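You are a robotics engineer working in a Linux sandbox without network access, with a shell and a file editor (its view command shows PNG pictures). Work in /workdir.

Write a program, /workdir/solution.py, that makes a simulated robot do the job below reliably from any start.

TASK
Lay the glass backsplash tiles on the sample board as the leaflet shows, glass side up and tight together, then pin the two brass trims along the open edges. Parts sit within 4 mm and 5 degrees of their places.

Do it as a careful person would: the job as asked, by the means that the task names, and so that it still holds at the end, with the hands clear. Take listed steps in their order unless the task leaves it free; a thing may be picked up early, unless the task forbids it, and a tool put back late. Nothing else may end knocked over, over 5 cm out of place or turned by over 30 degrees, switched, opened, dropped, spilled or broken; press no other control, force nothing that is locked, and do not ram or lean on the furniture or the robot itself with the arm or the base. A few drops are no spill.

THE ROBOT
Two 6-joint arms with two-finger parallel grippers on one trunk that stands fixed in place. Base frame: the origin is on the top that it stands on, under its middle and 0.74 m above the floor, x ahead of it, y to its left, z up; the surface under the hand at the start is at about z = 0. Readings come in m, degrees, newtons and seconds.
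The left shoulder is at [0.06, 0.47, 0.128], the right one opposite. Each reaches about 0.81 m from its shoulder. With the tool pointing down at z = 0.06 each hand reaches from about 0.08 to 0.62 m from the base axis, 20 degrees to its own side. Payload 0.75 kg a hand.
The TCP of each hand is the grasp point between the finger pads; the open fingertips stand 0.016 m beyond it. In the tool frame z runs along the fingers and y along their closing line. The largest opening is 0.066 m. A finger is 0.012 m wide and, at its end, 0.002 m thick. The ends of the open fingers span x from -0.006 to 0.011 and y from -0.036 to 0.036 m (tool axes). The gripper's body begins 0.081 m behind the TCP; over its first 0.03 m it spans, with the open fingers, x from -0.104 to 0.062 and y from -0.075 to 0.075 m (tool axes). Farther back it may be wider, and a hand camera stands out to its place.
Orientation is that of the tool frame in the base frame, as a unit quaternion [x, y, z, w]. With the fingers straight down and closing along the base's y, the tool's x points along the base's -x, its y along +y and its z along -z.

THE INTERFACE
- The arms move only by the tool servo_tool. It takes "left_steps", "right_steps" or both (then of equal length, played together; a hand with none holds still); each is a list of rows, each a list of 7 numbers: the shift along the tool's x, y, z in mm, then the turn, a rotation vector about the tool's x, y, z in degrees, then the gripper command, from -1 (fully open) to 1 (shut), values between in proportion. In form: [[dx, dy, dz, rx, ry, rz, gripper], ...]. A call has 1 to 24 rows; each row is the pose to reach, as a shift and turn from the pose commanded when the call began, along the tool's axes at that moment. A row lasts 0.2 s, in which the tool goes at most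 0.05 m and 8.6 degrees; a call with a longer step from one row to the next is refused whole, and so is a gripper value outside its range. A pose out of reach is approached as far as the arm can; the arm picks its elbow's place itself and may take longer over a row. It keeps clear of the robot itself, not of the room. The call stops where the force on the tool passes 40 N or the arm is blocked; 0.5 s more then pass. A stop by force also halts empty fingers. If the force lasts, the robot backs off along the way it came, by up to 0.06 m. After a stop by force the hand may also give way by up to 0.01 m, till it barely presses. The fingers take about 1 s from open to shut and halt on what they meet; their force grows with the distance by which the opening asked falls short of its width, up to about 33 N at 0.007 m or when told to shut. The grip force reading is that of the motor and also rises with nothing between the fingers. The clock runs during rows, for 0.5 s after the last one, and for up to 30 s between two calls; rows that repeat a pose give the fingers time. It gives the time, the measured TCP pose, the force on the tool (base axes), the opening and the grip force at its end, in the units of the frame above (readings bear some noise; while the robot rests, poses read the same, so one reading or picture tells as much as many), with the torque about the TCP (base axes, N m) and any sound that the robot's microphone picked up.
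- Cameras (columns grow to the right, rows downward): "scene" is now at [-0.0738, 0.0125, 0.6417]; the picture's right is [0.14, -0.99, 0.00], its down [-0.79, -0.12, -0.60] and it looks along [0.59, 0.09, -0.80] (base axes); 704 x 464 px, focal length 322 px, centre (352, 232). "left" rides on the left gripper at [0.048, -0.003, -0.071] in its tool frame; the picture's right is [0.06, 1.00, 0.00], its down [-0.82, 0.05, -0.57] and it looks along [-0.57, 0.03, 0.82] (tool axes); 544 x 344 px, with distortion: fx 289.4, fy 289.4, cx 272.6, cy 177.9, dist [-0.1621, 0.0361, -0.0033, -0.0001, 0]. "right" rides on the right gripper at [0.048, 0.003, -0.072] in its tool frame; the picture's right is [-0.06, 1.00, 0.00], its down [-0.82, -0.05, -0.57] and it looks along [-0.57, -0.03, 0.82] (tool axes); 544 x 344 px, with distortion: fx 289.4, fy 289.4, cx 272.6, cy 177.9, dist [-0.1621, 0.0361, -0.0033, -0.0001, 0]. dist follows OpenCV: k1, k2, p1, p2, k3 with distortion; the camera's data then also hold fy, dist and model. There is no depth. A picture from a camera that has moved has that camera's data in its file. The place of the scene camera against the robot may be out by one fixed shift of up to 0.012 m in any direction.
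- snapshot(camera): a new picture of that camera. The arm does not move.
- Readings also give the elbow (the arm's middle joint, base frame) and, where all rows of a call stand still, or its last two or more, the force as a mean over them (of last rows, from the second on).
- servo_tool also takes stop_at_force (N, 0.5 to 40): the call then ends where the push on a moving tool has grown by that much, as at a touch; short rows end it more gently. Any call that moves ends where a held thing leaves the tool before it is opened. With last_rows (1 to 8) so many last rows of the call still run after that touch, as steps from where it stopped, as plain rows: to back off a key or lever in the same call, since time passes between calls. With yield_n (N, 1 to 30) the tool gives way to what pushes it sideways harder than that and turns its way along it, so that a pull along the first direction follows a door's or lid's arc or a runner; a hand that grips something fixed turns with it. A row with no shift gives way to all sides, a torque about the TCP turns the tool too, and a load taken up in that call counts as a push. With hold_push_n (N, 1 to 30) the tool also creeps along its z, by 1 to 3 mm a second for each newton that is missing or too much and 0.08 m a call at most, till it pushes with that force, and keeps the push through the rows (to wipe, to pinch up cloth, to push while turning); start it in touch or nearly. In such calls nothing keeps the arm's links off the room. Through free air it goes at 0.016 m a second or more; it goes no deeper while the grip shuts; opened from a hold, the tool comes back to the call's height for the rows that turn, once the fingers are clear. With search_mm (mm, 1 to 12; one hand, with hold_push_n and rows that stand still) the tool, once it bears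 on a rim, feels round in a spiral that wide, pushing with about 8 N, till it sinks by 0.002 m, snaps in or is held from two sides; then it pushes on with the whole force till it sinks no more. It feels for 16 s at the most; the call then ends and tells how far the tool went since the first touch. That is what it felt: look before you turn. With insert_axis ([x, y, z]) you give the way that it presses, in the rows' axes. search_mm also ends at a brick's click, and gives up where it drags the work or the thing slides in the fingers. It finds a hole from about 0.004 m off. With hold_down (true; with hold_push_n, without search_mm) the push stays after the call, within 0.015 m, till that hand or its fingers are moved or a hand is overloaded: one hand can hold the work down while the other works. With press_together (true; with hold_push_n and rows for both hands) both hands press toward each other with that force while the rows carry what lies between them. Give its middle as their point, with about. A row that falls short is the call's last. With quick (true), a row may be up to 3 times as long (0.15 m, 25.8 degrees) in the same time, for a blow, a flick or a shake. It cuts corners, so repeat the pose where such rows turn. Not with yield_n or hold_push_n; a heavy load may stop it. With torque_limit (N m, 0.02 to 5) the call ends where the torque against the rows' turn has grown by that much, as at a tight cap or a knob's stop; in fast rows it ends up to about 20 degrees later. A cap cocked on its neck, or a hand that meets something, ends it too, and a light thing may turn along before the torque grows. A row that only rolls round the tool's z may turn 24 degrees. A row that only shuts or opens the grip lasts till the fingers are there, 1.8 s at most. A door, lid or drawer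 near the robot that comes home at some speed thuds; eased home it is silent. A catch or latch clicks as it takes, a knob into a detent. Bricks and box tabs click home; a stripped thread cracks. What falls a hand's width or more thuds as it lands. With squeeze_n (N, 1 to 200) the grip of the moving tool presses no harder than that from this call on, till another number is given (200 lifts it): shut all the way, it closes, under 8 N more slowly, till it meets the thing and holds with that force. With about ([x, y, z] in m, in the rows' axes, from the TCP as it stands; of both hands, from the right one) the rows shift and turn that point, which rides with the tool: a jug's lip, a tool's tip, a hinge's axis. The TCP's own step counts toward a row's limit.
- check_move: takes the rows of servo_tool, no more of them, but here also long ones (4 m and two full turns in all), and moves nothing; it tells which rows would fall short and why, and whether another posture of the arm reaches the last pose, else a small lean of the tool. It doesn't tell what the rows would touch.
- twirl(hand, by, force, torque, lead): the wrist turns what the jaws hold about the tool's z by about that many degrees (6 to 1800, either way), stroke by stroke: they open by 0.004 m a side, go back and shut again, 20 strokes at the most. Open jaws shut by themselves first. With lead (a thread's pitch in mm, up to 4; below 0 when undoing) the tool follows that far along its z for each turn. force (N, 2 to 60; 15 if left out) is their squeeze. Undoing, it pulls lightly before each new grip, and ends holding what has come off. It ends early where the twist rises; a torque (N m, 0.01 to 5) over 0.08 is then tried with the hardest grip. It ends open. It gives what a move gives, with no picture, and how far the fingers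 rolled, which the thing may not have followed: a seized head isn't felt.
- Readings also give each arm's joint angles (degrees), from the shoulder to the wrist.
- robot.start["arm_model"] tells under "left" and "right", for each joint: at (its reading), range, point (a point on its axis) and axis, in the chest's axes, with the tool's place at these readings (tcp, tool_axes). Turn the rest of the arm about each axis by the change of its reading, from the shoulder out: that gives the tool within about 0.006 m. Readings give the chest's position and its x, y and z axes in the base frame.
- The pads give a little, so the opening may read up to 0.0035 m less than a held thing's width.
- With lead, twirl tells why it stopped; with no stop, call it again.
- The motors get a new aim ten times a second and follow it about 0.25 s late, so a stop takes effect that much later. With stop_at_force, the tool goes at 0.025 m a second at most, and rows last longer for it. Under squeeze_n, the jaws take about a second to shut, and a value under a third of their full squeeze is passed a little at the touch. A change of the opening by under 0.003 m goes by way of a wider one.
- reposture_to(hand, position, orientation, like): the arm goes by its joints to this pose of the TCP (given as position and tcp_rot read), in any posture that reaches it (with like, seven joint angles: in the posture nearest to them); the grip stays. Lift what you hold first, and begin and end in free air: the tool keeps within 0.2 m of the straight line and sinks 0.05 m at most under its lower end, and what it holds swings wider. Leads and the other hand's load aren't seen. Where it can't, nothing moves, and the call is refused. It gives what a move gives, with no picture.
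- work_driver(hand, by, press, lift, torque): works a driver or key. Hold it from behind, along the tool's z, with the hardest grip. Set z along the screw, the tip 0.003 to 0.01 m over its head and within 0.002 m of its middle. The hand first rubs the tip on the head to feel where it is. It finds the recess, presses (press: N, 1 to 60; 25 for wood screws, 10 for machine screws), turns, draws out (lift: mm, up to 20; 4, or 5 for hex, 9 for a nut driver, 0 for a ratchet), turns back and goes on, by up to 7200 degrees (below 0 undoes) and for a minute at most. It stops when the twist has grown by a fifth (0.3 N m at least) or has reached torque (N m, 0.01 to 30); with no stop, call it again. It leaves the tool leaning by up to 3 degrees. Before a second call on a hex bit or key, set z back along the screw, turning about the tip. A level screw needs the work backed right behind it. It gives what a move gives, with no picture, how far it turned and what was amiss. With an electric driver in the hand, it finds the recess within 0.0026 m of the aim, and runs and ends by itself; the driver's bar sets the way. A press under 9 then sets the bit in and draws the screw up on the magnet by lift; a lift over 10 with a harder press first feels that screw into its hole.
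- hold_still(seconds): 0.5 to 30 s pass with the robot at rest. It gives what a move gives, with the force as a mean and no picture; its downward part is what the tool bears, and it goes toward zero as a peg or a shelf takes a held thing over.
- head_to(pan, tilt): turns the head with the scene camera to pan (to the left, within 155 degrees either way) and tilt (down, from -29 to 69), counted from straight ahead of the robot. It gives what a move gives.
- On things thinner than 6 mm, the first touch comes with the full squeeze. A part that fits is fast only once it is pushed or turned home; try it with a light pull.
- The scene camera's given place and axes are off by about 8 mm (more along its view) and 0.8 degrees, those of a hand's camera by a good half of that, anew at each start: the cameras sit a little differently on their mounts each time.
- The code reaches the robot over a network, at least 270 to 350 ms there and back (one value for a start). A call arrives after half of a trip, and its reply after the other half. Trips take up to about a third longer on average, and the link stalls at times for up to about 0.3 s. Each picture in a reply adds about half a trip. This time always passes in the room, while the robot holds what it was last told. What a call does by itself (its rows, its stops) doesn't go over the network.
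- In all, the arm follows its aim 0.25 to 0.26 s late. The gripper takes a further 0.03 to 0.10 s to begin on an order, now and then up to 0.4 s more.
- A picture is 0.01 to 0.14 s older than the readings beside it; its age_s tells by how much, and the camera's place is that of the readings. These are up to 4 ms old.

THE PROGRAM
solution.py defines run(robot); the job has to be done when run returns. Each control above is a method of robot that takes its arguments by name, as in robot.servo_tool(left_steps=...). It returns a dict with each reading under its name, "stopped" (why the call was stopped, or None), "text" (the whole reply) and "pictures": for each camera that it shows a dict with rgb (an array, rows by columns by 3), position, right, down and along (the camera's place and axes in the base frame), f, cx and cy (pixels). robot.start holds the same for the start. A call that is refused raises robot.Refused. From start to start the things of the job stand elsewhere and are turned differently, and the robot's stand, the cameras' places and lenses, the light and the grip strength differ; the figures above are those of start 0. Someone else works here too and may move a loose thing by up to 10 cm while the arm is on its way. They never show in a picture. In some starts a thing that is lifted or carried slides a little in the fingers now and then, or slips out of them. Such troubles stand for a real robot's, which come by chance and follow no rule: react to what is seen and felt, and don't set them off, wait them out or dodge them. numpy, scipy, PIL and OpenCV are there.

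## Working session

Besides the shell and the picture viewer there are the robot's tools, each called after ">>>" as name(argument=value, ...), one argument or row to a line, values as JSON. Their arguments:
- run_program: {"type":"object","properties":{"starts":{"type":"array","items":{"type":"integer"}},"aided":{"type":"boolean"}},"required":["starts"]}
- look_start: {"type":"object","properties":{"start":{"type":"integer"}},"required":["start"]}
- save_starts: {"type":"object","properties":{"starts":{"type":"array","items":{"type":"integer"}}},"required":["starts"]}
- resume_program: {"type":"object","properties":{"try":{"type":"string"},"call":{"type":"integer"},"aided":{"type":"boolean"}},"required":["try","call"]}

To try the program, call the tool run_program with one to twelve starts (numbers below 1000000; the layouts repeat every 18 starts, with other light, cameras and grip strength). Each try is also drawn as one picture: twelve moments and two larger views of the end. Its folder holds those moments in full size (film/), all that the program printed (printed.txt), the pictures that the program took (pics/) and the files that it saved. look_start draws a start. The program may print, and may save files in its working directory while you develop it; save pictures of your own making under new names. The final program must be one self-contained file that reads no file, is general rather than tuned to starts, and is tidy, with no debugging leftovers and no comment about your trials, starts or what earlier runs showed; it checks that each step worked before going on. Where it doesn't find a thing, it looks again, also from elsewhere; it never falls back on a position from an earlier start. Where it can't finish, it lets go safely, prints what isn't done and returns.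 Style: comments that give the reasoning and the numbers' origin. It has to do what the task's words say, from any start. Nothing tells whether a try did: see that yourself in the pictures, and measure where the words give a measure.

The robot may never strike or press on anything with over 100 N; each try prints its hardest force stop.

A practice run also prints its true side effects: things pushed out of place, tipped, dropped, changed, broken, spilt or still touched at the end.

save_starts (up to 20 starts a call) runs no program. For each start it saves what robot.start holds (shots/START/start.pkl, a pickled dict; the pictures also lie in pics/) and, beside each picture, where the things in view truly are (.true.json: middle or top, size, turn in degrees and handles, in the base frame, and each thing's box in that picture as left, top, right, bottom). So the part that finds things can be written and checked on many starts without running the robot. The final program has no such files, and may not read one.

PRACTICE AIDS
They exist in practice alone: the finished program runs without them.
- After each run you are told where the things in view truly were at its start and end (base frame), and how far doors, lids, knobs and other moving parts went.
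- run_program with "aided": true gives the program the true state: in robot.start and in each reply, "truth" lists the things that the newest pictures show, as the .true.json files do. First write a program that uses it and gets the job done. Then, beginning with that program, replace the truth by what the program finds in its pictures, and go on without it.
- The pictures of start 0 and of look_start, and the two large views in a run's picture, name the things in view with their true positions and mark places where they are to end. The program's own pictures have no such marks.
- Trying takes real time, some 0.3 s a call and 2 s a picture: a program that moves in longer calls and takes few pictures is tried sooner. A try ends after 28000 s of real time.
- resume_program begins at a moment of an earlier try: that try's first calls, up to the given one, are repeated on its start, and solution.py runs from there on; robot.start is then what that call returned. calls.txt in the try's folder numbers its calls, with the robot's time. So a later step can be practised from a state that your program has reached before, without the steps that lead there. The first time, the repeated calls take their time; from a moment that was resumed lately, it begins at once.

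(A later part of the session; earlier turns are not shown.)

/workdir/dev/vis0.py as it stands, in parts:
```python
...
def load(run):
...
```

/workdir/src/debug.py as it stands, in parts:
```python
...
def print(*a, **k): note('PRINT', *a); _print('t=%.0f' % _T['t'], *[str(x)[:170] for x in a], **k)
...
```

```bash
cd /workdir && cut -c1-260 runs/012_start2/notes.txt | head -12; python3 - <<'E'
import pickle,numpy as np
np.set_printoptions(precision=3,suppress=True,linewidth=200)
for r in ('012_start2','012_start15'):
  L=pickle.load(open(f'runs/{r}/log.pkl','rb'))
  for i,c in enumerate(L['calls']):
    if c['reply'].get('stopped'):
        p=[x for x in L['calls'][:i] if 'left_position' in x['reply']][-1]['reply'];q=c['reply']
        print(r,c['n'],c['where'],len(c['args'].get('left_steps',[])),p['left_position'],p['left_joint angles'],'->',q['left_position'],q['left_joint angles'],q['left_contact_force'])
E
```

```text
6 t=13 p2 locate_board [368.5   6.2  22.5  -5.    0.6 -92.9]
32 t=75 p14 calibrate [-1.8  0.7 -0.8  4.4  0.3 -3.7  0.5  0.3 -0.7 -0.9  1.6 -2.1] [382.   12.2  20.   -0.   -0.  -91.3]
32 t=75 p14 insist SAVE _w 
55 t=145 p23 [stopped: stopped in row 2 (left hand): the force on the tool passed its limit at 43 N (the readings are from after the stop); the commanded pose is now the measured one]
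55 t=145 p23 PRINT Trouble: the left arm stopped in row 2 (left hand): the force on the tool passed its limit at 43 N (the readings are from after the stop); the commanded pose is now the measured one
76 t=205 p32 [stopped: stopped in row 2 (left hand): the force on the tool passed its limit at 44 N (the readings are from after the stop); the commanded pose is now the measured one]
76 t=205 p32 PRINT Trouble: the left arm stopped in row 2 (left hand): the force on the tool passed its limit at 44 N (the readings are from after the stop); the commanded pose is now the measured one
95 t=260 p40 [stopped: stopped in row 7 (left hand): the force on the tool passed its limit at 40 N (the readings are from after the stop); the commanded pose is now the measured one]
95 t=260 p40 PRINT Trouble: the left arm stopped in row 7 (left hand): the force on the tool passed its limit at 40 N (the readings are from after the stop); the commanded pose is now the measured one
114 t=321 p48 [stopped: stopped in row 8 (left hand): the force on the tool passed its limit at 40 N (the readings are from after the stop); the commanded pose is now the measured one]
114 t=321 p48 PRINT Trouble: the left arm stopped in row 8 (left hand): the force on the tool passed its limit at 40 N (the readings are from after the stop); the commanded pose is now the measured one
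135 t=395 p57 [stopped: stopped in row 2 (left hand): the force on the tool passed its limit at 43 N (the readings are from after the stop); the commanded pose is now the measured one]
012_start2 55 survey>search>look>go>move>play 11 [0.3103, 0.5565, 0.1965] [-24.4, -7.0, 0.0, 105.9, 7.1, 97.3, -0.9] -> [0.3167, 0.5568, 0.1951] [-24.0, -5.4, 0.0, 104.5, 7.3, 97.7, 2.1] [6.8, 2.3, 2.8]
012_start2 76 survey>search>look>go>move>play 11 [0.311, 0.5567, 0.1953] [-24.3, -6.9, 0.0, 106.0, 7.0, 96.9, -1.1] -> [0.3238, 0.558, 0.1956] [-23.3, -4.2, 0.0, 103.0, 6.9, 97.8, 2.8] [2.9, -3.2, 2.9]
012_start2 95 survey>search>look>go>move>play 8 [0.2912, 0.4629, 0.1666] [-2.2, -23.5, 0.0, 125.3, 4.7, 77.7, -4.2] -> [0.3084, 0.5605, 0.1885] [-23.7, -8.2, 0.0, 108.1, 5.0, 94.0, -3.2] [5.2, 0.0, 3.8]
012_start2 114 survey>search>look>go>move>play 8 [0.2923, 0.4618, 0.1654] [-1.8, -23.4, 0.0, 125.4, 4.5, 77.2, -3.6] -> [0.3098, 0.5565, 0.1948] [-24.5, -7.2, 0.0, 106.3, 7.2, 96.8, -1.3] [0.1, 0.7, 0.7]
012_start2 135 survey>search>look>go>move>play 11 [0.3121, 0.5567, 0.1938] [-24.2, -6.5, 0.0, 105.9, 7.1, 97.0, -0.5] -> [0.3167, 0.556, 0.191] [-24.0, -5.0, 0.0, 105.0, 7.6, 97.3, 1.2] [7.8, -0.3, 3.7]
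012_start15 135 tile>lay_tile>hover>look>go>move>play 19 [0.5746, 0.5032, 0.0805] [-3.6, 36.5, 0.0, 63.9, -0.3, 81.3, -92.0] -> [0.455, 0.3355, 0.0863] [19.2, 16.2, 0.0, 96.0, -0.9, 68.2, -67.9] [-8.6, 3.5, -1.3]
012_start15 154 tile>lay_tile>fetch>pick>reach>move>play 4 [0.2987, 0.0163, 0.0532] [62.3, 35.0, 0.0, 71.9, -0.1, 71.9, -24.4] -> [0.2989, 0.0161, 0.0532] [62.3, 35.0, 0.0, 71.8, -0.1, 71.8, -24.5] [1.8, -4.6, 5.5]
012_start15 161 tile>lay_tile>fetch>pick>reach>move>play 4 [0.2977, 0.016, 0.0531] [62.2, 35.1, 0.0, 71.6, 0.3, 72.1, -24.6] -> [0.2978, 0.016, 0.0532] [62.2, 35.1, 0.0, 71.7, 0.3, 72.1, -24.6] [2.9, -5.4, 4.8]
012_start15 169 tile>lay_tile>fetch>pick>reach>move>play 4 [0.2982, 0.0151, 0.0529] [62.2, 35.2, 0.0, 71.6, 0.4, 72.0, -24.7] -> [0.2984, 0.0152, 0.0529] [62.1, 35.1, 0.0, 71.6, 0.6, 71.9, -24.7] [2.6, -5.0, 4.8]
012_start15 176 tile>lay_tile>fetch>pick>reach>move>play 4 [0.2972, 0.0159, 0.0529] [62.2, 35.0, 0.0, 71.8, 0.5, 72.0, -25.0] -> [0.2974, 0.0159, 0.053] [62.2, 35.0, 0.0, 71.8, 0.5, 72.0, -24.9] [2.9, -5.9, 3.1]
```

```bash
cd /workdir && ls && wc -l src/*.py
```

```text
__pycache__
build.sh
dev
pics
runs
shots
solution.py
src
start0
v
  110 src/debug.py
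  274 src/p1_geometry.py
  449 src/p2_vision.py
  138 src/p3_arm.py
  165 src/p4_things.py
  153 src/p5_plan.py
  194 src/p6_bench.py
  206 src/p7_job.py
   59 src/p9_run.py
 1748 total
```

```bash
cd /workdir && cat src/p1_geometry.py src/p2_vision.py
```

```text
import itertools
import math
from collections import namedtuple

import cv2
import numpy as np
from scipy.spatial.transform import Rotation

MM = 0.001
DEG = math.pi / 180


# ---------------------------------------------------------------------------
# Poses: 4 x 4 matrices in metres
# ---------------------------------------------------------------------------

def shift(x=0.0, y=0.0, z=0.0):
    pose = np.eye(4)
    pose[:3, 3] = x, y, z
    return pose


def turn(axis, angle):
    """A turn about x (0), y (1) or z (2)."""
    i, j = (axis + 1) % 3, (axis + 2) % 3
    pose = np.eye(4)
    pose[i, i] = pose[j, j] = math.cos(angle)
    pose[j, i] = math.sin(angle)
    pose[i, j] = -pose[j, i]
    return pose


def inverse(pose):
    back = np.eye(4)
    back[:3, :3] = pose[:3, :3].T
    back[:3, 3] = -pose[:3, :3].T @ pose[:3, 3]
    return back


def apply(pose, points):
    return np.asarray(points) @ pose[:3, :3].T + pose[:3, 3]


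def to_pose(step):
    """The pose of a step, which is a shift followed by a rotation vector."""
    pose = shift(*step[:3])
    pose[:3, :3] = Rotation.from_rotvec(step[3:]).as_matrix()
    return pose


def to_step(pose):
    return np.r_[pose[:3, 3], Rotation.from_matrix(pose[:3, :3]).as_rotvec()]


def frame(axes, origin):
    """A pose from rounded axes (as columns), made exactly square."""
    u, _, v = np.linalg.svd(axes)
    pose = shift(*origin)
    pose[:3, :3] = u @ v
    return pose


def adjoint(pose):
    """Carries a small step from the axes of a pose to those of its parent."""
    axes = pose[:3, :3]
    return np.block([[axes, np.cross(pose[:3, 3], axes.T).T], [np.zeros((3, 3)), axes]])


def spread(*sigmas):
    """The covariance of a step from (mm, degrees) or from six such figures."""
    sigmas = np.repeat(sigmas, 6 // len(sigmas))
    return np.diag((sigmas * np.repeat([MM, DEG], 3)) ** 2)


def heading(pose):
    return math.atan2(pose[1, 0], pose[0, 0])


def level(pose):
    """The same place and heading, without any tilt."""
    return shift(*pose[:3, 3]) @ turn(2, heading(pose))


def wrap(angle):
    return (angle + math.pi) % (2 * math.pi) - math.pi


def distance(a, b):
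    return float(np.linalg.norm(a[:3, 3] - b[:3, 3]))


def ramp(value, zero, one):
    return np.clip((value - zero) / (one - zero), 0, 1)


# ---------------------------------------------------------------------------
# The things of the job. Sizes were measured in hand-camera pictures.
# ---------------------------------------------------------------------------

Box = namedtuple("Box", "low high colour")
Kind = namedtuple("Kind", "name size colour")


def box_mm(low, high, colour):
    return Box(np.array(low) * MM, np.array(high) * MM, colour)


def kind_mm(name, size, colour):
    return Kind(name, tuple(length * MM for length in size), colour)


# The board's frame lies in the middle of its top face, x to the right and y
# upward as the leaflet draws it, with the fixed brass rails at left and top.
SLAB = box_mm((-155, -122.5, -20), (155, 122.5, 0), "grey")
RAILS = [box_mm((-147, -72.5, 0), (-135, 114.5, 14), "brass"),
         box_mm((-147, 102.5, 0), (127, 114.5, 14), "brass")]
CORNER = np.array([-135, 102.5]) * MM
BOARD_TOP = 20 * MM
HOLES = np.array([(-122, -79), (90, -79), (121.5, -60), (121.5, 77)]) * MM
HOLE_RADIUS = 3.15 * MM

# A part's frame lies in its middle, x along it and z toward its show side.
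GREEN = kind_mm("green tile", (100, 50, 8), "green")
GREEN_HALF = kind_mm("green half tile", (50, 50, 8), "green")
WHITE = kind_mm("white tile", (100, 50, 8), "white")
WHITE_HALF = kind_mm("white half tile", (50, 50, 8), "white")
TEAL = kind_mm("teal tile", (100, 50, 8), "teal")
TEAL_HALF = kind_mm("teal half tile", (50, 50, 8), "teal")
MOSAIC = kind_mm("blue mosaic strip", (125, 25, 8), "blue")
LONG_TRIM = kind_mm("long brass trim", (262, 12, 14), "brass")
SHORT_TRIM = kind_mm("short brass trim", (187, 12, 14), "brass")
PIN_LENGTH, PIN_RADIUS, PIN_FROM_END = 9 * MM, 2.5 * MM, 25 * MM

TILE_KINDS = [GREEN, GREEN_HALF, WHITE, WHITE_HALF, TEAL, TEAL_HALF, MOSAIC]
TRIM_KINDS = [SHORT_TRIM, LONG_TRIM]

# A kind of part and the pose on the board where one belongs.
Slot = namedtuple("Slot", "kind place")


def tile_rows(*rows):
    """Slots for rows of tiles from the top rail down, each from the left rail on."""
    slots, top = [], CORNER[1]
    for row in rows:
        ends = CORNER[0] + np.cumsum([kind.size[0] for kind in row])
        slots.append([Slot(kind, shift(end - kind.size[0] / 2, top - kind.size[1] / 2, kind.size[2] / 2))
                      for kind, end in zip(row, ends)])
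        top -= row[0].size[1]
    return slots


def trim_slot(kind, holes):
    x, y = holes[1] - holes[0]
    return Slot(kind, shift(*holes.mean(0), kind.size[2] / 2) @ turn(2, math.atan2(y, x)))


# Steps 2 to 5 of the leaflet lay one row each.
ROWS = tile_rows((GREEN, GREEN, GREEN_HALF), (MOSAIC, MOSAIC),
                 (WHITE_HALF, WHITE, WHITE), (GREEN, TEAL, TEAL_HALF))
# Step 6 pins both trims, in no given order. The short one goes first, for
# then each trim has a stop just beyond its +x end: the top rail, the short trim.
TRIMS = [trim_slot(SHORT_TRIM, HOLES[2:]), trim_slot(LONG_TRIM, HOLES[:2])]


def part_box(kind):
    half = np.array(kind.size) / 2
    return Box(-half, half, kind.colour)


def slot_box(slot):
    corners = apply(slot.place, box_corners(part_box(slot.kind)))
    return Box(corners.min(0), corners.max(0), slot.kind.colour)


def pin_feet(kind):
    x = kind.size[0] / 2 - PIN_FROM_END
    return np.array([(sign * x, 0, -kind.size[2] / 2 - PIN_LENGTH) for sign in (-1, 1)])


def outline_points(length, width, spacing=12 * MM):
    """A grid of points over a rectangle in the plane z = 0."""
    x, y = (np.linspace(-side / 2, side / 2, math.ceil(side / spacing) + 1) for side in (length, width))
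    return np.array([(a, b, 0) for a in x for b in y])


def box_corners(box):
    return np.array(list(itertools.product(*zip(box.low, box.high))))


def box_distance(box, points):
    """How far points lie outside a box; zero within it."""
    return np.linalg.norm(np.maximum(np.maximum(box.low - points, points - box.high), 0), axis=-1)


def same_looks(kind):
    """The turns about a part's z that leave it looking the same."""
    count = 4 if kind.size[0] == kind.size[1] else 2
    return [turn(2, 2 * math.pi * k / count) for k in range(count)]


# ---------------------------------------------------------------------------
# The arms. Link lengths are those of robot.start["arm_model"].
# ---------------------------------------------------------------------------

SIDES = {"left": -1, "right": 1}
UPPER_ARM, UPPER_ARM_BEND = math.hypot(0.06, 0.3), math.atan2(0.06, 0.3)
FOREARM, WRIST_TO_TCP = 0.3, 0.1997
# "The hand" here is the middle of the fingertips' edge, with the tool's axes.
TCP_TO_HAND = shift(4.3 * MM, 0, 16 * MM)
TIP_HALF_WIDTH = 4.9 * MM
FULL_GAP = 66 * MM
POINTING_DOWN = turn(1, math.pi)
# The joints' ranges less a margin. The elbow stays bent and the wrist folded,
# clear of the postures in which small moves of the hand swing the joints.
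JOINT_LOW = np.array([-150, -90, 32, -150, 20, -168]) * DEG
JOINT_HIGH = np.array([150, 66, 165, 150, 120, 168]) * DEG


def shoulder(side):
    return np.array([0.06, -0.47 * SIDES[side], 0.1281])


def arm_frames(side, joints):
    """The poses of the elbow, the wrist and the hand."""
    elbow = (shift(*shoulder(side)) @ turn(2, joints[0]) @ turn(1, joints[1])
             @ shift(0.06, 0, 0.3) @ turn(1, joints[2]))
    wrist = elbow @ shift(z=FOREARM) @ turn(2, joints[3]) @ turn(1, joints[4])
    return elbow, wrist, wrist @ turn(2, joints[5]) @ shift(z=WRIST_TO_TCP) @ TCP_TO_HAND


def forward(side, joints):
    return arm_frames(side, joints)[2]


def backward(side, hand):
    """The joints (elbow up) that put the hand at a pose; None out of reach."""
    x, y, z = apply(hand, -TCP_TO_HAND[:3, 3] - (0, 0, WRIST_TO_TCP)) - shoulder(side)
    out = math.hypot(x, y)
    cosine = (out * out + z * z - UPPER_ARM ** 2 - FOREARM ** 2) / (2 * UPPER_ARM * FOREARM)
    if abs(cosine) > 1:
        return None
    bend = math.acos(cosine)
    swing = math.atan2(y, x)
    lift = (math.atan2(out, z) - UPPER_ARM_BEND
            - math.atan2(FOREARM * math.sin(bend), UPPER_ARM + FOREARM * cosine))
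    elbow = bend + UPPER_ARM_BEND
    rest = turn(1, -lift - elbow) @ turn(2, -swing) @ hand
    return np.array([swing, lift, elbow, math.atan2(rest[1, 2], rest[0, 2]),
                     math.acos(max(-1.0, min(1.0, rest[2, 2]))), math.atan2(rest[2, 1], -rest[2, 0])])


def given_mount(side):
    """The camera's pose on the hand as the robot reports it."""
    s = SIDES[side]
    axes = [[-0.0598 * s, -0.8157, -0.5755], [0.9982, -0.049 * s, -0.0342 * s], [0, -0.5765, 0.8171]]
    return inverse(TCP_TO_HAND) @ frame(np.array(axes), (0.048, 0.003 * s, -0.0714))


# A finger in the hand's frame (mm), y counted outward from its inner tip.
# Three straight edges of its silhouette serve to find the camera's true mount.
FINGER_EDGES = np.array([[(4.9, -0.1, 0), (-4.9, -0.1, 0)],
                         [(-4.9, -0.1, 0), (-21.55, 4.56, -46)],
                         [(4.9, 1.82, 0), (14.1, 22.2, -46)]]) * MM
FINGER_OUTLINE = np.array([(-32, 7.5, -76), (-4.9, -0.1, 0), (4.9, -0.1, 0), (4.9, 1.8, 0),
                           (14.1, 22.2, -46), (17, 27, -58), (24, 29, -62), (26, 60, -62),
                           (-4, 80, -76)]) * MM
# The gripper's body as the task gives it, with the wrist behind it.
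HAND_BODY = box_mm((-108, -75, -150), (66, 75, -72), None)


def on_finger(points, gap, sign):
    return (points + (0, gap / 2, 0)) * (1, sign, 1)


# ---------------------------------------------------------------------------
# Pictures
# ---------------------------------------------------------------------------

# Hues are log(R/G) and log(B/G), counted from the board's grey.
WOOD_HUE, TRAY_HUE, GREEN_HUE = (0.14, -0.22), (-0.19, 0.11), (-0.17, -0.19)
USUAL_CAST, CAST_SIGMA = np.array([0.06, -0.08]), 0.07
WOOD_OVER_GREY = 0.22  # the table is this much brighter than the board (log)
EDGE_NOISE = 0.35  # px, what is left of blur and bloom along a whole edge


class Picture:
    """A hand camera's picture, with the camera's pose and what the fingers hide."""

    def __init__(self, data, mount, hand, gap):
        self.data, self.mount, self.gap = data, mount, gap
        self.camera = hand @ mount
        self.hand = hand
        self.rgb = cv2.GaussianBlur(data["rgb"].astype(np.float32), (0, 0), 0.6)
        self.size = np.array(self.rgb.shape[1::-1])
        self.free = self._free_of_fingers()
        self.colours = self._colours()

    def project(self, points):
        """Pixels of points in the camera's frame; far outside if out of view."""
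        depth = np.maximum(points[..., 2], 1e-3)
        x, y = points[..., 0] / depth, points[..., 1] / depth
        # The lens model holds out to the picture's corners, a slope of about 1.4.
        squeeze = np.minimum(1, 1.9 / np.maximum(np.hypot(x, y), 1e-9))
        x, y = x * squeeze, y * squeeze
        k1, k2, p1, p2, k3 = self.data["dist"]
        r2 = x * x + y * y
        gain = 1 + r2 * (k1 + r2 * (k2 + r2 * k3))
        return np.stack([self.data["f"] * (x * gain + 2 * p1 * x * y + p2 * (r2 + 2 * x * x)) + self.data["cx"],
                         self.data["fy"] * (y * gain + 2 * p2 * x * y + p1 * (r2 + 2 * y * y)) + self.data["cy"]], -1)

    def pixels(self, points):
        """Pixels of points in the base frame."""
        return self.project(apply(inverse(self.camera), points))

    def shows(self, pixels):
        return sample(self.free, pixels) > 0.99

    def _free_of_fingers(self):
        hidden = np.zeros(self.rgb.shape[:2], np.uint8)
        for sign in (1, -1):
            corners = on_finger(FINGER_OUTLINE, self.gap, sign)
            ring = np.linspace(corners, np.roll(corners, -1, 0), 12, axis=1).reshape(-1, 3)
            cv2.fillPoly(hidden, [np.round(self.project(apply(inverse(self.mount), ring))).astype(np.int32)], 1)
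        hidden[[0, -1]] = hidden[:, [0, -1]] = 1
        return 1 - cv2.dilate(hidden, np.ones((7, 7), np.uint8)).astype(np.float32)

    def _colours(self):
        """For each material, a map from 0 to 1 of how much a pixel looks like it."""
        logs = np.log(self.rgb + 5)
        a, b, light = logs[..., 0] - logs[..., 1], logs[..., 2] - logs[..., 1], logs[..., 1]
        usable = (self.free > 0) & (self.rgb.max(2) < 250) & (self.rgb.max(2) > 50)
        cast = colour_cast(a[usable], b[usable])
        a, b = a - cast[0], b - cast[1]

        def near(hue, within):
            return ramp(np.hypot(a - hue[0], b - hue[1]), 2 * within, within)

        grey, wood = near((0, 0), 0.06), near(WOOD_HUE, 0.07)
        plain = np.r_[light[(grey > 0.9) & usable], light[(wood > 0.9) & (self.free > 0)] - WOOD_OVER_GREY]
        light = light - (np.median(plain) if len(plain) > 500 else math.log(150))
        glare = ramp(self.rgb.min(2), 215, 245)
        white = np.maximum(near((-0.02, 0.01), 0.08) * ramp(light, 0.05, 0.35), glare)
        yellow = ramp(-b - 0.9 * a, 0.14, 0.26) * ramp(a, -0.14, -0.08)
        return {"grey": grey * ramp(light, -0.9, -0.6) * ramp(light, 0.5, 0.3),
                "wood": wood,
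                "tray": near(TRAY_HUE, 0.07),
                "green": ramp(-a - b, 0.1, 0.22) * ramp(a, -0.02, -0.07) * ramp(b, -0.02, -0.08) * ramp(a, -0.4, -0.3),
                "teal": ramp(-a - 1.5 * np.abs(b - 0.02), 0.18, 0.32),
                "blue": ramp(b, 0.17, 0.25) * ramp(a, -0.03, -0.1),
                "white": white,
                "glare": glare,
                "yellow": yellow,
                "brass": np.maximum(yellow, glare),
                "dark": ramp(light, -0.25, -0.6)}


def sample(image, pixels):
    """Values of an image between its pixels; zero outside it."""
    pixels = np.asarray(pixels, np.float32)
    rows = pixels.reshape(-1, pixels.shape[-2] if pixels.ndim > 1 else 1, 2)
    values = cv2.remap(image, rows, None, cv2.INTER_LINEAR, borderMode=cv2.BORDER_CONSTANT)
    return values.reshape(pixels.shape[:-1] + image.shape[2:])


def colour_cast(a, b):
    """The tint of light and camera: the offset that best explains the three large surfaces."""
    counts = np.histogram2d(a, b, bins=121, range=[(-0.605, 0.605)] * 2)[0]
    density = cv2.GaussianBlur(counts.astype(np.float32), (0, 0), 2.0)
    score = sum(np.roll(density, (-round(100 * da), -round(100 * db)), (0, 1)) * weight
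                for (da, db), weight in (((0, 0), 1.0), (WOOD_HUE, 0.7), (TRAY_HUE, 1.0)))
    offsets = np.stack(np.mgrid[-60:61, -60:61], -1) / 100
    score = (score + 1e-6) * np.exp(-0.5 * np.sum(((offsets - USUAL_CAST) / CAST_SIGMA) ** 2, -1))
    return offsets[np.unravel_index(score.argmax(), score.shape)].astype(np.float32)


# ---------------------------------------------------------------------------
# Fitting known shapes to the edges in a picture
< truncated lines 378-450 >
        shown = shape.edges(inverse(local)[:3, 3])

        def gather(field):
            return np.concatenate([np.broadcast_to(getattr(edge, field), edge.points.shape) for edge, _ in shown])

        points, keep = gather("points"), np.concatenate([keep for _, keep in shown])
        which = np.repeat(np.arange(len(shown)), [len(keep) for _, keep in shown])
        for box, place in covers:
            keep &= ~behind(box, apply(inverse(place) @ pose, points), apply(inverse(place), picture.camera[:3, 3]), 2 * MM)
        pixels = picture.project(apply(local, points))
        keep &= picture.shows(pixels)
        self.points, self.pixels, self.which = points[keep], pixels[keep], which[keep]
        self.edges, self.picture = [edge for edge, _ in shown], picture
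        along = picture.project(apply(local, self.points + 1e-4 * gather("direction")[keep])) - self.pixels
        inward = picture.project(apply(local, self.points + 1e-3 * (gather("inner")[keep] - self.points))) - self.pixels
        self.spacing = np.linalg.norm(along, axis=1) * 40  # px between neighbouring points
        self.along = along / np.maximum(np.linalg.norm(along, axis=1, keepdims=True), 1e-12)
        across = self.along[:, ::-1] * (1, -1)
        self.outward = across * np.where(np.sum(across * inward, 1) > 0, -1, 1)[:, None]
        # How far each point moves outward in the picture for a step of the shape.
        moved = [picture.project(apply(local @ to_pose(1e-5 * step), self.points)) for step in np.eye(6)]
        self.slopes = np.sum((np.array(moved) - self.pixels) * self.outward, -1).T / 1e-5

    def strengths(self, reach):
        """How much it looks like this edge, from reach px inside to reach px outside."""
        offsets = np.arange(-reach - 2, reach + 3)
        pixels = self.pixels[:, None] + offsets[:, None] * self.outward[:, None]
        profile = sum(sample(self.picture.rgb, pixels + k * self.along[:, None]) for k in (-1.5, 0, 1.5)) / 3
        change = profile[:, 1:-3] - profile[:, 3:-1]
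        contrast = np.linalg.norm(change, axis=2)
        likeness = np.ones_like(contrast)
        for index in np.unique(self.which):
            edge, rows = self.edges[index], self.which == index
            if edge.colour:
                inside = sample(self.picture.colours[edge.colour], pixels[rows])
                likeness[rows] = 0.25 + 0.55 * inside[:, :-4] + 0.2 * np.maximum(inside[:, :-4] - inside[:, 4:], 0)
            contrast[rows] *= edge.brighter * change[rows].sum(2) >= 0
        peak = np.ones_like(contrast, bool)
        peak[:, [0, -1]] = False
        peak[:, 1:-1] = (contrast[:, 1:-1] >= contrast[:, 2:]) & (contrast[:, 1:-1] > contrast[:, :-2])
        # Grain gives contrasts up to about 10 grey levels, a real edge 30 or more.
        strength = peak * likeness * (contrast ** 2 / (contrast ** 2 + 20 ** 2)) * self.picture.shows(pixels[:, 2:-2])
        left, right = np.roll(contrast, 1, 1), np.roll(contrast, -1, 1)
        fraction = np.clip(0.5 * (left - right) / np.minimum(left - 2 * contrast + right, -1e-6), -0.5, 0.5)
        return strength, offsets[2:-2] + fraction


def likeliest_step(outline, covariance, tries=300):
    """The step that brings most of an outline onto edges.

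    Each try ties a few random points to edges that are still plausible for
    them, narrowing its pose as it goes. So stray edges can't trap the fit.
    """
    slopes, rng = outline.slopes, np.random.default_rng(0)
    sigmas = np.sqrt(np.einsum("ni,ij,nj->n", slopes, covariance, slopes))
    reach = int(np.clip(3 * np.percentile(sigmas, 80), 4, 50))
    strength, offsets = outline.strengths(reach)
    steps, spreads = np.zeros((tries, 6)), np.tile(covariance, (tries, 1, 1))
    # Short edges fix directions that long ones leave open, so they are drawn more often.
    chances = 1 / np.sqrt(np.bincount(outline.which)[outline.which])
    for _ in range(14):
        point = rng.choice(len(slopes), tries, p=chances / chances.sum())
        gain = np.einsum("tij,tj->ti", spreads, slopes[point])
        variance = np.sum(gain * slopes[point], 1) + 0.7 ** 2
        miss = offsets[point] - np.sum(steps * slopes[point], 1)[:, None]
        odds = np.cumsum(strength[point] ** 2 * np.exp(-0.25 * miss ** 2 / variance[:, None]), 1)
        drawn = rng.random(tries) * (odds[:, -1] + 0.03)
        tied = drawn < odds[:, -1]
        miss = miss[np.arange(tries), (odds > drawn[:, None]).argmax(1)]
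        steps += gain * (tied * miss / variance)[:, None]
        spreads -= gain[:, :, None] * gain[:, None] * (tied / variance)[:, None, None]
    soft = cv2.GaussianBlur(strength.astype(np.float32), (7, 1), 1.2) * 3
    columns = np.clip(np.round(steps @ slopes.T).astype(int) + reach, 0, 2 * reach)
    weights = np.minimum(1, 12 / np.bincount(outline.which)[outline.which]) ** 0.5
    scores = soft[np.arange(len(slopes)), columns] @ weights
    scores -= 0.25 * np.einsum("ti,ij,tj->t", steps, np.linalg.inv(covariance), steps)
    return steps[scores.argmax()]


def fit_shape(picture, shape, guess, covariance, covers=()):
    """Fits a shape near a guess, whose covariance is given in the shape's own axes.

    covers are (box, pose) pairs that may stand in front of it. The fit's support
    is the share of the outline that lies on fitting edges, seen its length in px.
    """
    pose, prior = guess, np.linalg.inv(covariance)
    outline = Outline(picture, shape, pose, covers)
    for stage in range(6):
        if len(outline.points) < 8:
            return Fit(guess, covariance, 0.0, 0.0)
        if stage < 2:
            step = likeliest_step(outline, covariance if stage == 0 else covariance / 6)
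        else:
            strength, offsets = outline.strengths(4)
            best = (strength * np.exp(-0.5 * (offsets / 1.5) ** 2)).argmax(1)
            strength, miss = (values[np.arange(len(best)), best] for values in (strength, offsets))
            # The errors along one edge go together: it counts as four points at most.
            weights = strength / (1 + (miss / 0.7) ** 2) ** 2 / EDGE_NOISE ** 2
            weights *= np.minimum(1, 4 / np.bincount(outline.which)[outline.which])
            information = prior + outline.slopes.T @ (outline.slopes * weights[:, None])
            step = np.linalg.solve(information, outline.slopes.T @ (weights * miss) - prior @ to_step(inverse(guess) @ pose))
        pose = pose @ to_pose(step)
        if stage < 5:
            outline = Outline(picture, shape, pose, covers)
    lengths = np.minimum(outline.spacing, 8)
    support = np.sum(lengths * ramp(strength, 0.1, 0.45) * ramp(np.abs(miss), 1.8, 1.0)) / lengths.sum()
    return Fit(pose, np.linalg.inv(information), float(support), float(lengths.sum()))


def finger_shape(gap):
    edges = []
    for sign in (1, -1):
        inner = on_finger(np.array([0, 6, -18]) * MM, gap, sign)
        edges += [straight_edge(*on_finger(ends, gap, sign), inner, None, -1) for ends in FINGER_EDGES]
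    return Shape([], edges)


def bevelled(box):
    """A brass bar as its outline shows it: its edges are rounded off."""
    return Box(box.low + 0.35 * MM, box.high - 0.35 * MM, box.colour)


def glass(box):
    """A tile's glass stands 1 mm back from the rim of a backing 3 mm thick."""
    return Box(box.low + np.array([1, 1, 3]) * MM, box.high - np.array([1, 1, 0]) * MM, box.colour)


def part_shape(kind):
    return Shape([(bevelled if kind in TRIM_KINDS else glass)(part_box(kind))])


def board_shape(laid=(), with_tiles=True):
    """The board with what is laid on it. Without their own edges, tiles still hide others."""
    tiles = [slot_box(slot) for slot in laid if slot.kind in TILE_KINDS]
    bars = RAILS + [slot_box(slot) for slot in laid if slot.kind in TRIM_KINDS]
    tops = [SLAB] + [glass(box) for box in tiles if with_tiles]
    edges = [edge for box in tops for edge in box_edges(box, np.zeros(3), top_only=True)]
    return Shape(map(bevelled, bars), edges + hole_edges(), [Box(box.low, box.high - (0, 0, MM), None) for box in tiles])


def laid_shape(slot, others):
    """A laid part, less what its neighbours hide of it."""
    corners = [apply(inverse(slot.place), box_corners(box)) for box in RAILS + [slot_box(other) for other in others]]
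    return Shape(part_shape(slot.kind).boxes, plain=[Box(each.min(0), each.max(0) - (0, 0, MM), None) for each in corners])


Looks = namedtuple("Looks", "shades whole")


def looks(picture, kind, pose):
    """How much a part's top has of each colour, and whether both its ends are seen to end."""
    length, width, thickness = kind.size

    def shade(colour, points):
        pixels = picture.pixels(apply(pose, points + (0, 0, thickness / 2)))
        shown = picture.shows(pixels)
        return sample(picture.colours[colour], pixels[shown]).mean() if shown.mean() > 0.3 else math.nan

    top = outline_points(length - 8 * MM, width - 8 * MM, 4 * MM)
    shades = {other.colour: np.nan_to_num(shade(other.colour, top))
              for other in TILE_KINDS + TRIM_KINDS if other.size == kind.size}
    if "white" in shades:
        # Any glass may glare, so glare says little.
        shades["white"] -= 0.75 * np.nan_to_num(shade("glare", top))
    beyond = outline_points(6 * MM, width - 8 * MM, 3 * MM) + (length / 2 + 16 * MM, 0, -thickness / 2)
    return Looks(shades, all(shade(kind.colour, apply(turned, beyond)) < 0.6 for turned in same_looks(kind)))


# ---------------------------------------------------------------------------
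# Searching a picture for things whose place isn't known
# ---------------------------------------------------------------------------

WORK_AREA = np.array([(0.02, -0.75), (0.72, 0.75)])  # what the hands can reach on the table
SIGHT = 0.42  # farther from the camera, a pixel covers more than 1.5 mm


class PlanView:
    """A picture as seen from straight above, true to scale at one height."""

    def __init__(self, picture, height, cell):
        self.picture, self.height, self.cell = picture, height, cell
        eye, ahead = picture.camera[:3, 3], picture.camera[:3, 2]
        self.middle = eye[:2] + ahead[:2] * min((eye[2] - height) / max(-ahead[2], 0.1), 0.25)
        self.half = round(0.36 / cell)
        cells = np.stack(np.mgrid[-self.half:self.half + 1, -self.half:self.half + 1][::-1], -1)
        self.points = np.dstack([self.middle + cells * cell, np.full(cells.shape[:2], height)])
        self.pixels = picture.pixels(self.points).astype(np.float32)
        near = np.linalg.norm(self.points[..., :2] - eye[:2], axis=2) < SIGHT
        inside = np.all((self.points[..., :2] > WORK_AREA[0]) & (self.points[..., :2] < WORK_AREA[1]), 2)
        self.shown = (picture.shows(self.pixels) & near & inside).astype(np.float32)

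    def colour(self, name):
        return sample(self.picture.colours[name], self.pixels)

    def search(self, maps, angles, score, count):
        """The best few level poses for a pattern, as (score, pose).

        score gets a function mean(map, x, y, length, width), which gives at every
        cell the mean of a map over that rectangle in the pattern's axes, and the
        share of the rectangle that is shown.
        """
        size, found = 2 * self.half + 1, []
        layers = np.dstack([layer * self.shown for layer in maps] + [self.shown]).astype(np.float32)
        for angle in angles:
            warp = cv2.getRotationMatrix2D((self.half, self.half), angle / DEG, 1)
            turned = cv2.split(cv2.warpAffine(layers, warp, (size, size)))

            def mean(index, x, y, length, width):
                cells = tuple(2 * int(side / self.cell / 2) + 1 for side in (length, width))
                offset = (-round(y / self.cell), -round(x / self.cell))
                total, shown = (np.roll(cv2.blur(turned[k], cells, borderType=cv2.BORDER_CONSTANT), offset, (0, 1))
                                for k in (index, -1))
                return total / (shown + 0.05), shown

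            scores = score(mean).astype(np.float32)
            for _ in range(count):
                _, value, _, (column, row) = cv2.minMaxLoc(scores)
                place = (np.array([column, row]) - self.half) * self.cell
                found.append((value, shift(*self.middle, self.height) @ turn(2, angle) @ shift(*place)))
                cv2.circle(scores, (column, row), round(0.02 / self.cell), -9.0, -1)
        best = []
        for value, pose in sorted(found, key=lambda item: -item[0]):
            if len(best) < count and all(distance(pose, other) > 0.02 or abs(wrap(heading(pose) - heading(other))) > 25 * DEG
                                         for _, other in best):
                best.append((value, pose))
        return best


def sides_mean(mean, index, length, width, gap, band):
    """A map's means in bands along the four sides of a rectangle, gap outside it."""
    x, y = length / 2 + gap + band / 2, width / 2 + gap + band / 2
    return ([mean(index, sign * x, 0, band, width) for sign in (1, -1)]
            + [mean(index, 0, sign * y, length, band) for sign in (1, -1)])


def board_guesses(picture):
    """Poses at which a grey slab shows, with brass where its rails belong."""
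    plan = PlanView(picture, BOARD_TOP, 4 * MM)
    tiles = sum(plan.colour(name) for name in ("green", "teal", "blue", "white"))
    slab = np.minimum(plan.colour("grey") + 0.5 * tiles, 1)
    length, width = (SLAB.high - SLAB.low)[:2]

    def score(mean):
        inside, shown = mean(0, 0, 0, length, width)
        total = inside * ramp(shown, 0.1, 0.5)
        for outside, seen in sides_mean(mean, 0, length, width, 4 * MM, 20 * MM):
            total += 0.25 * (0.5 - outside) * ramp(seen, 0, 0.4) * inside
        for rail in RAILS:
            brass, seen = mean(1, *(rail.low + rail.high)[:2] / 2, *((rail.high - rail.low)[:2] + 16 * MM))
            total += 0.6 * (brass - 0.1) * ramp(seen, 0, 0.4) * inside
        return total

    return [pose for _, pose in plan.search([slab, plan.colour("brass")], np.arange(0, 360, 5) * DEG, score, 4)]


def part_guesses(picture, kind, height, count):
    """Poses at which a patch of a part's colour and size shows."""
    plan = PlanView(picture, height + kind.size[2] / 2, 3 * MM)
    own = plan.colour(kind.colour)
    length, width = kind.size[:2]

    def score(mean):
        # Glare hides the glass's colour in places, so it counts for a little.
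        inside, shown = mean(1, 0, 0, length - 3 * MM, width - 3 * MM)
        sides = sides_mean(mean, 0, length, width, 6 * MM, 9 * MM)
        spill = np.max([outside + 0.4 * (1 - seen) for outside, seen in sides], 0)
        return inside * ramp(shown, 0.3, 0.8) - 0.6 * spill - 0.1 * sum(outside for outside, _ in sides)

    angles = np.arange(0, 360 / len(same_looks(kind)), 4 if kind.colour == "brass" else 7.5) * DEG
    found = plan.search([own, np.maximum(own, 0.5 * plan.colour("glare"))], angles, score, count)
    return [pose @ shift(z=-kind.size[2] / 2) for value, pose in found if value > 0.2]
```

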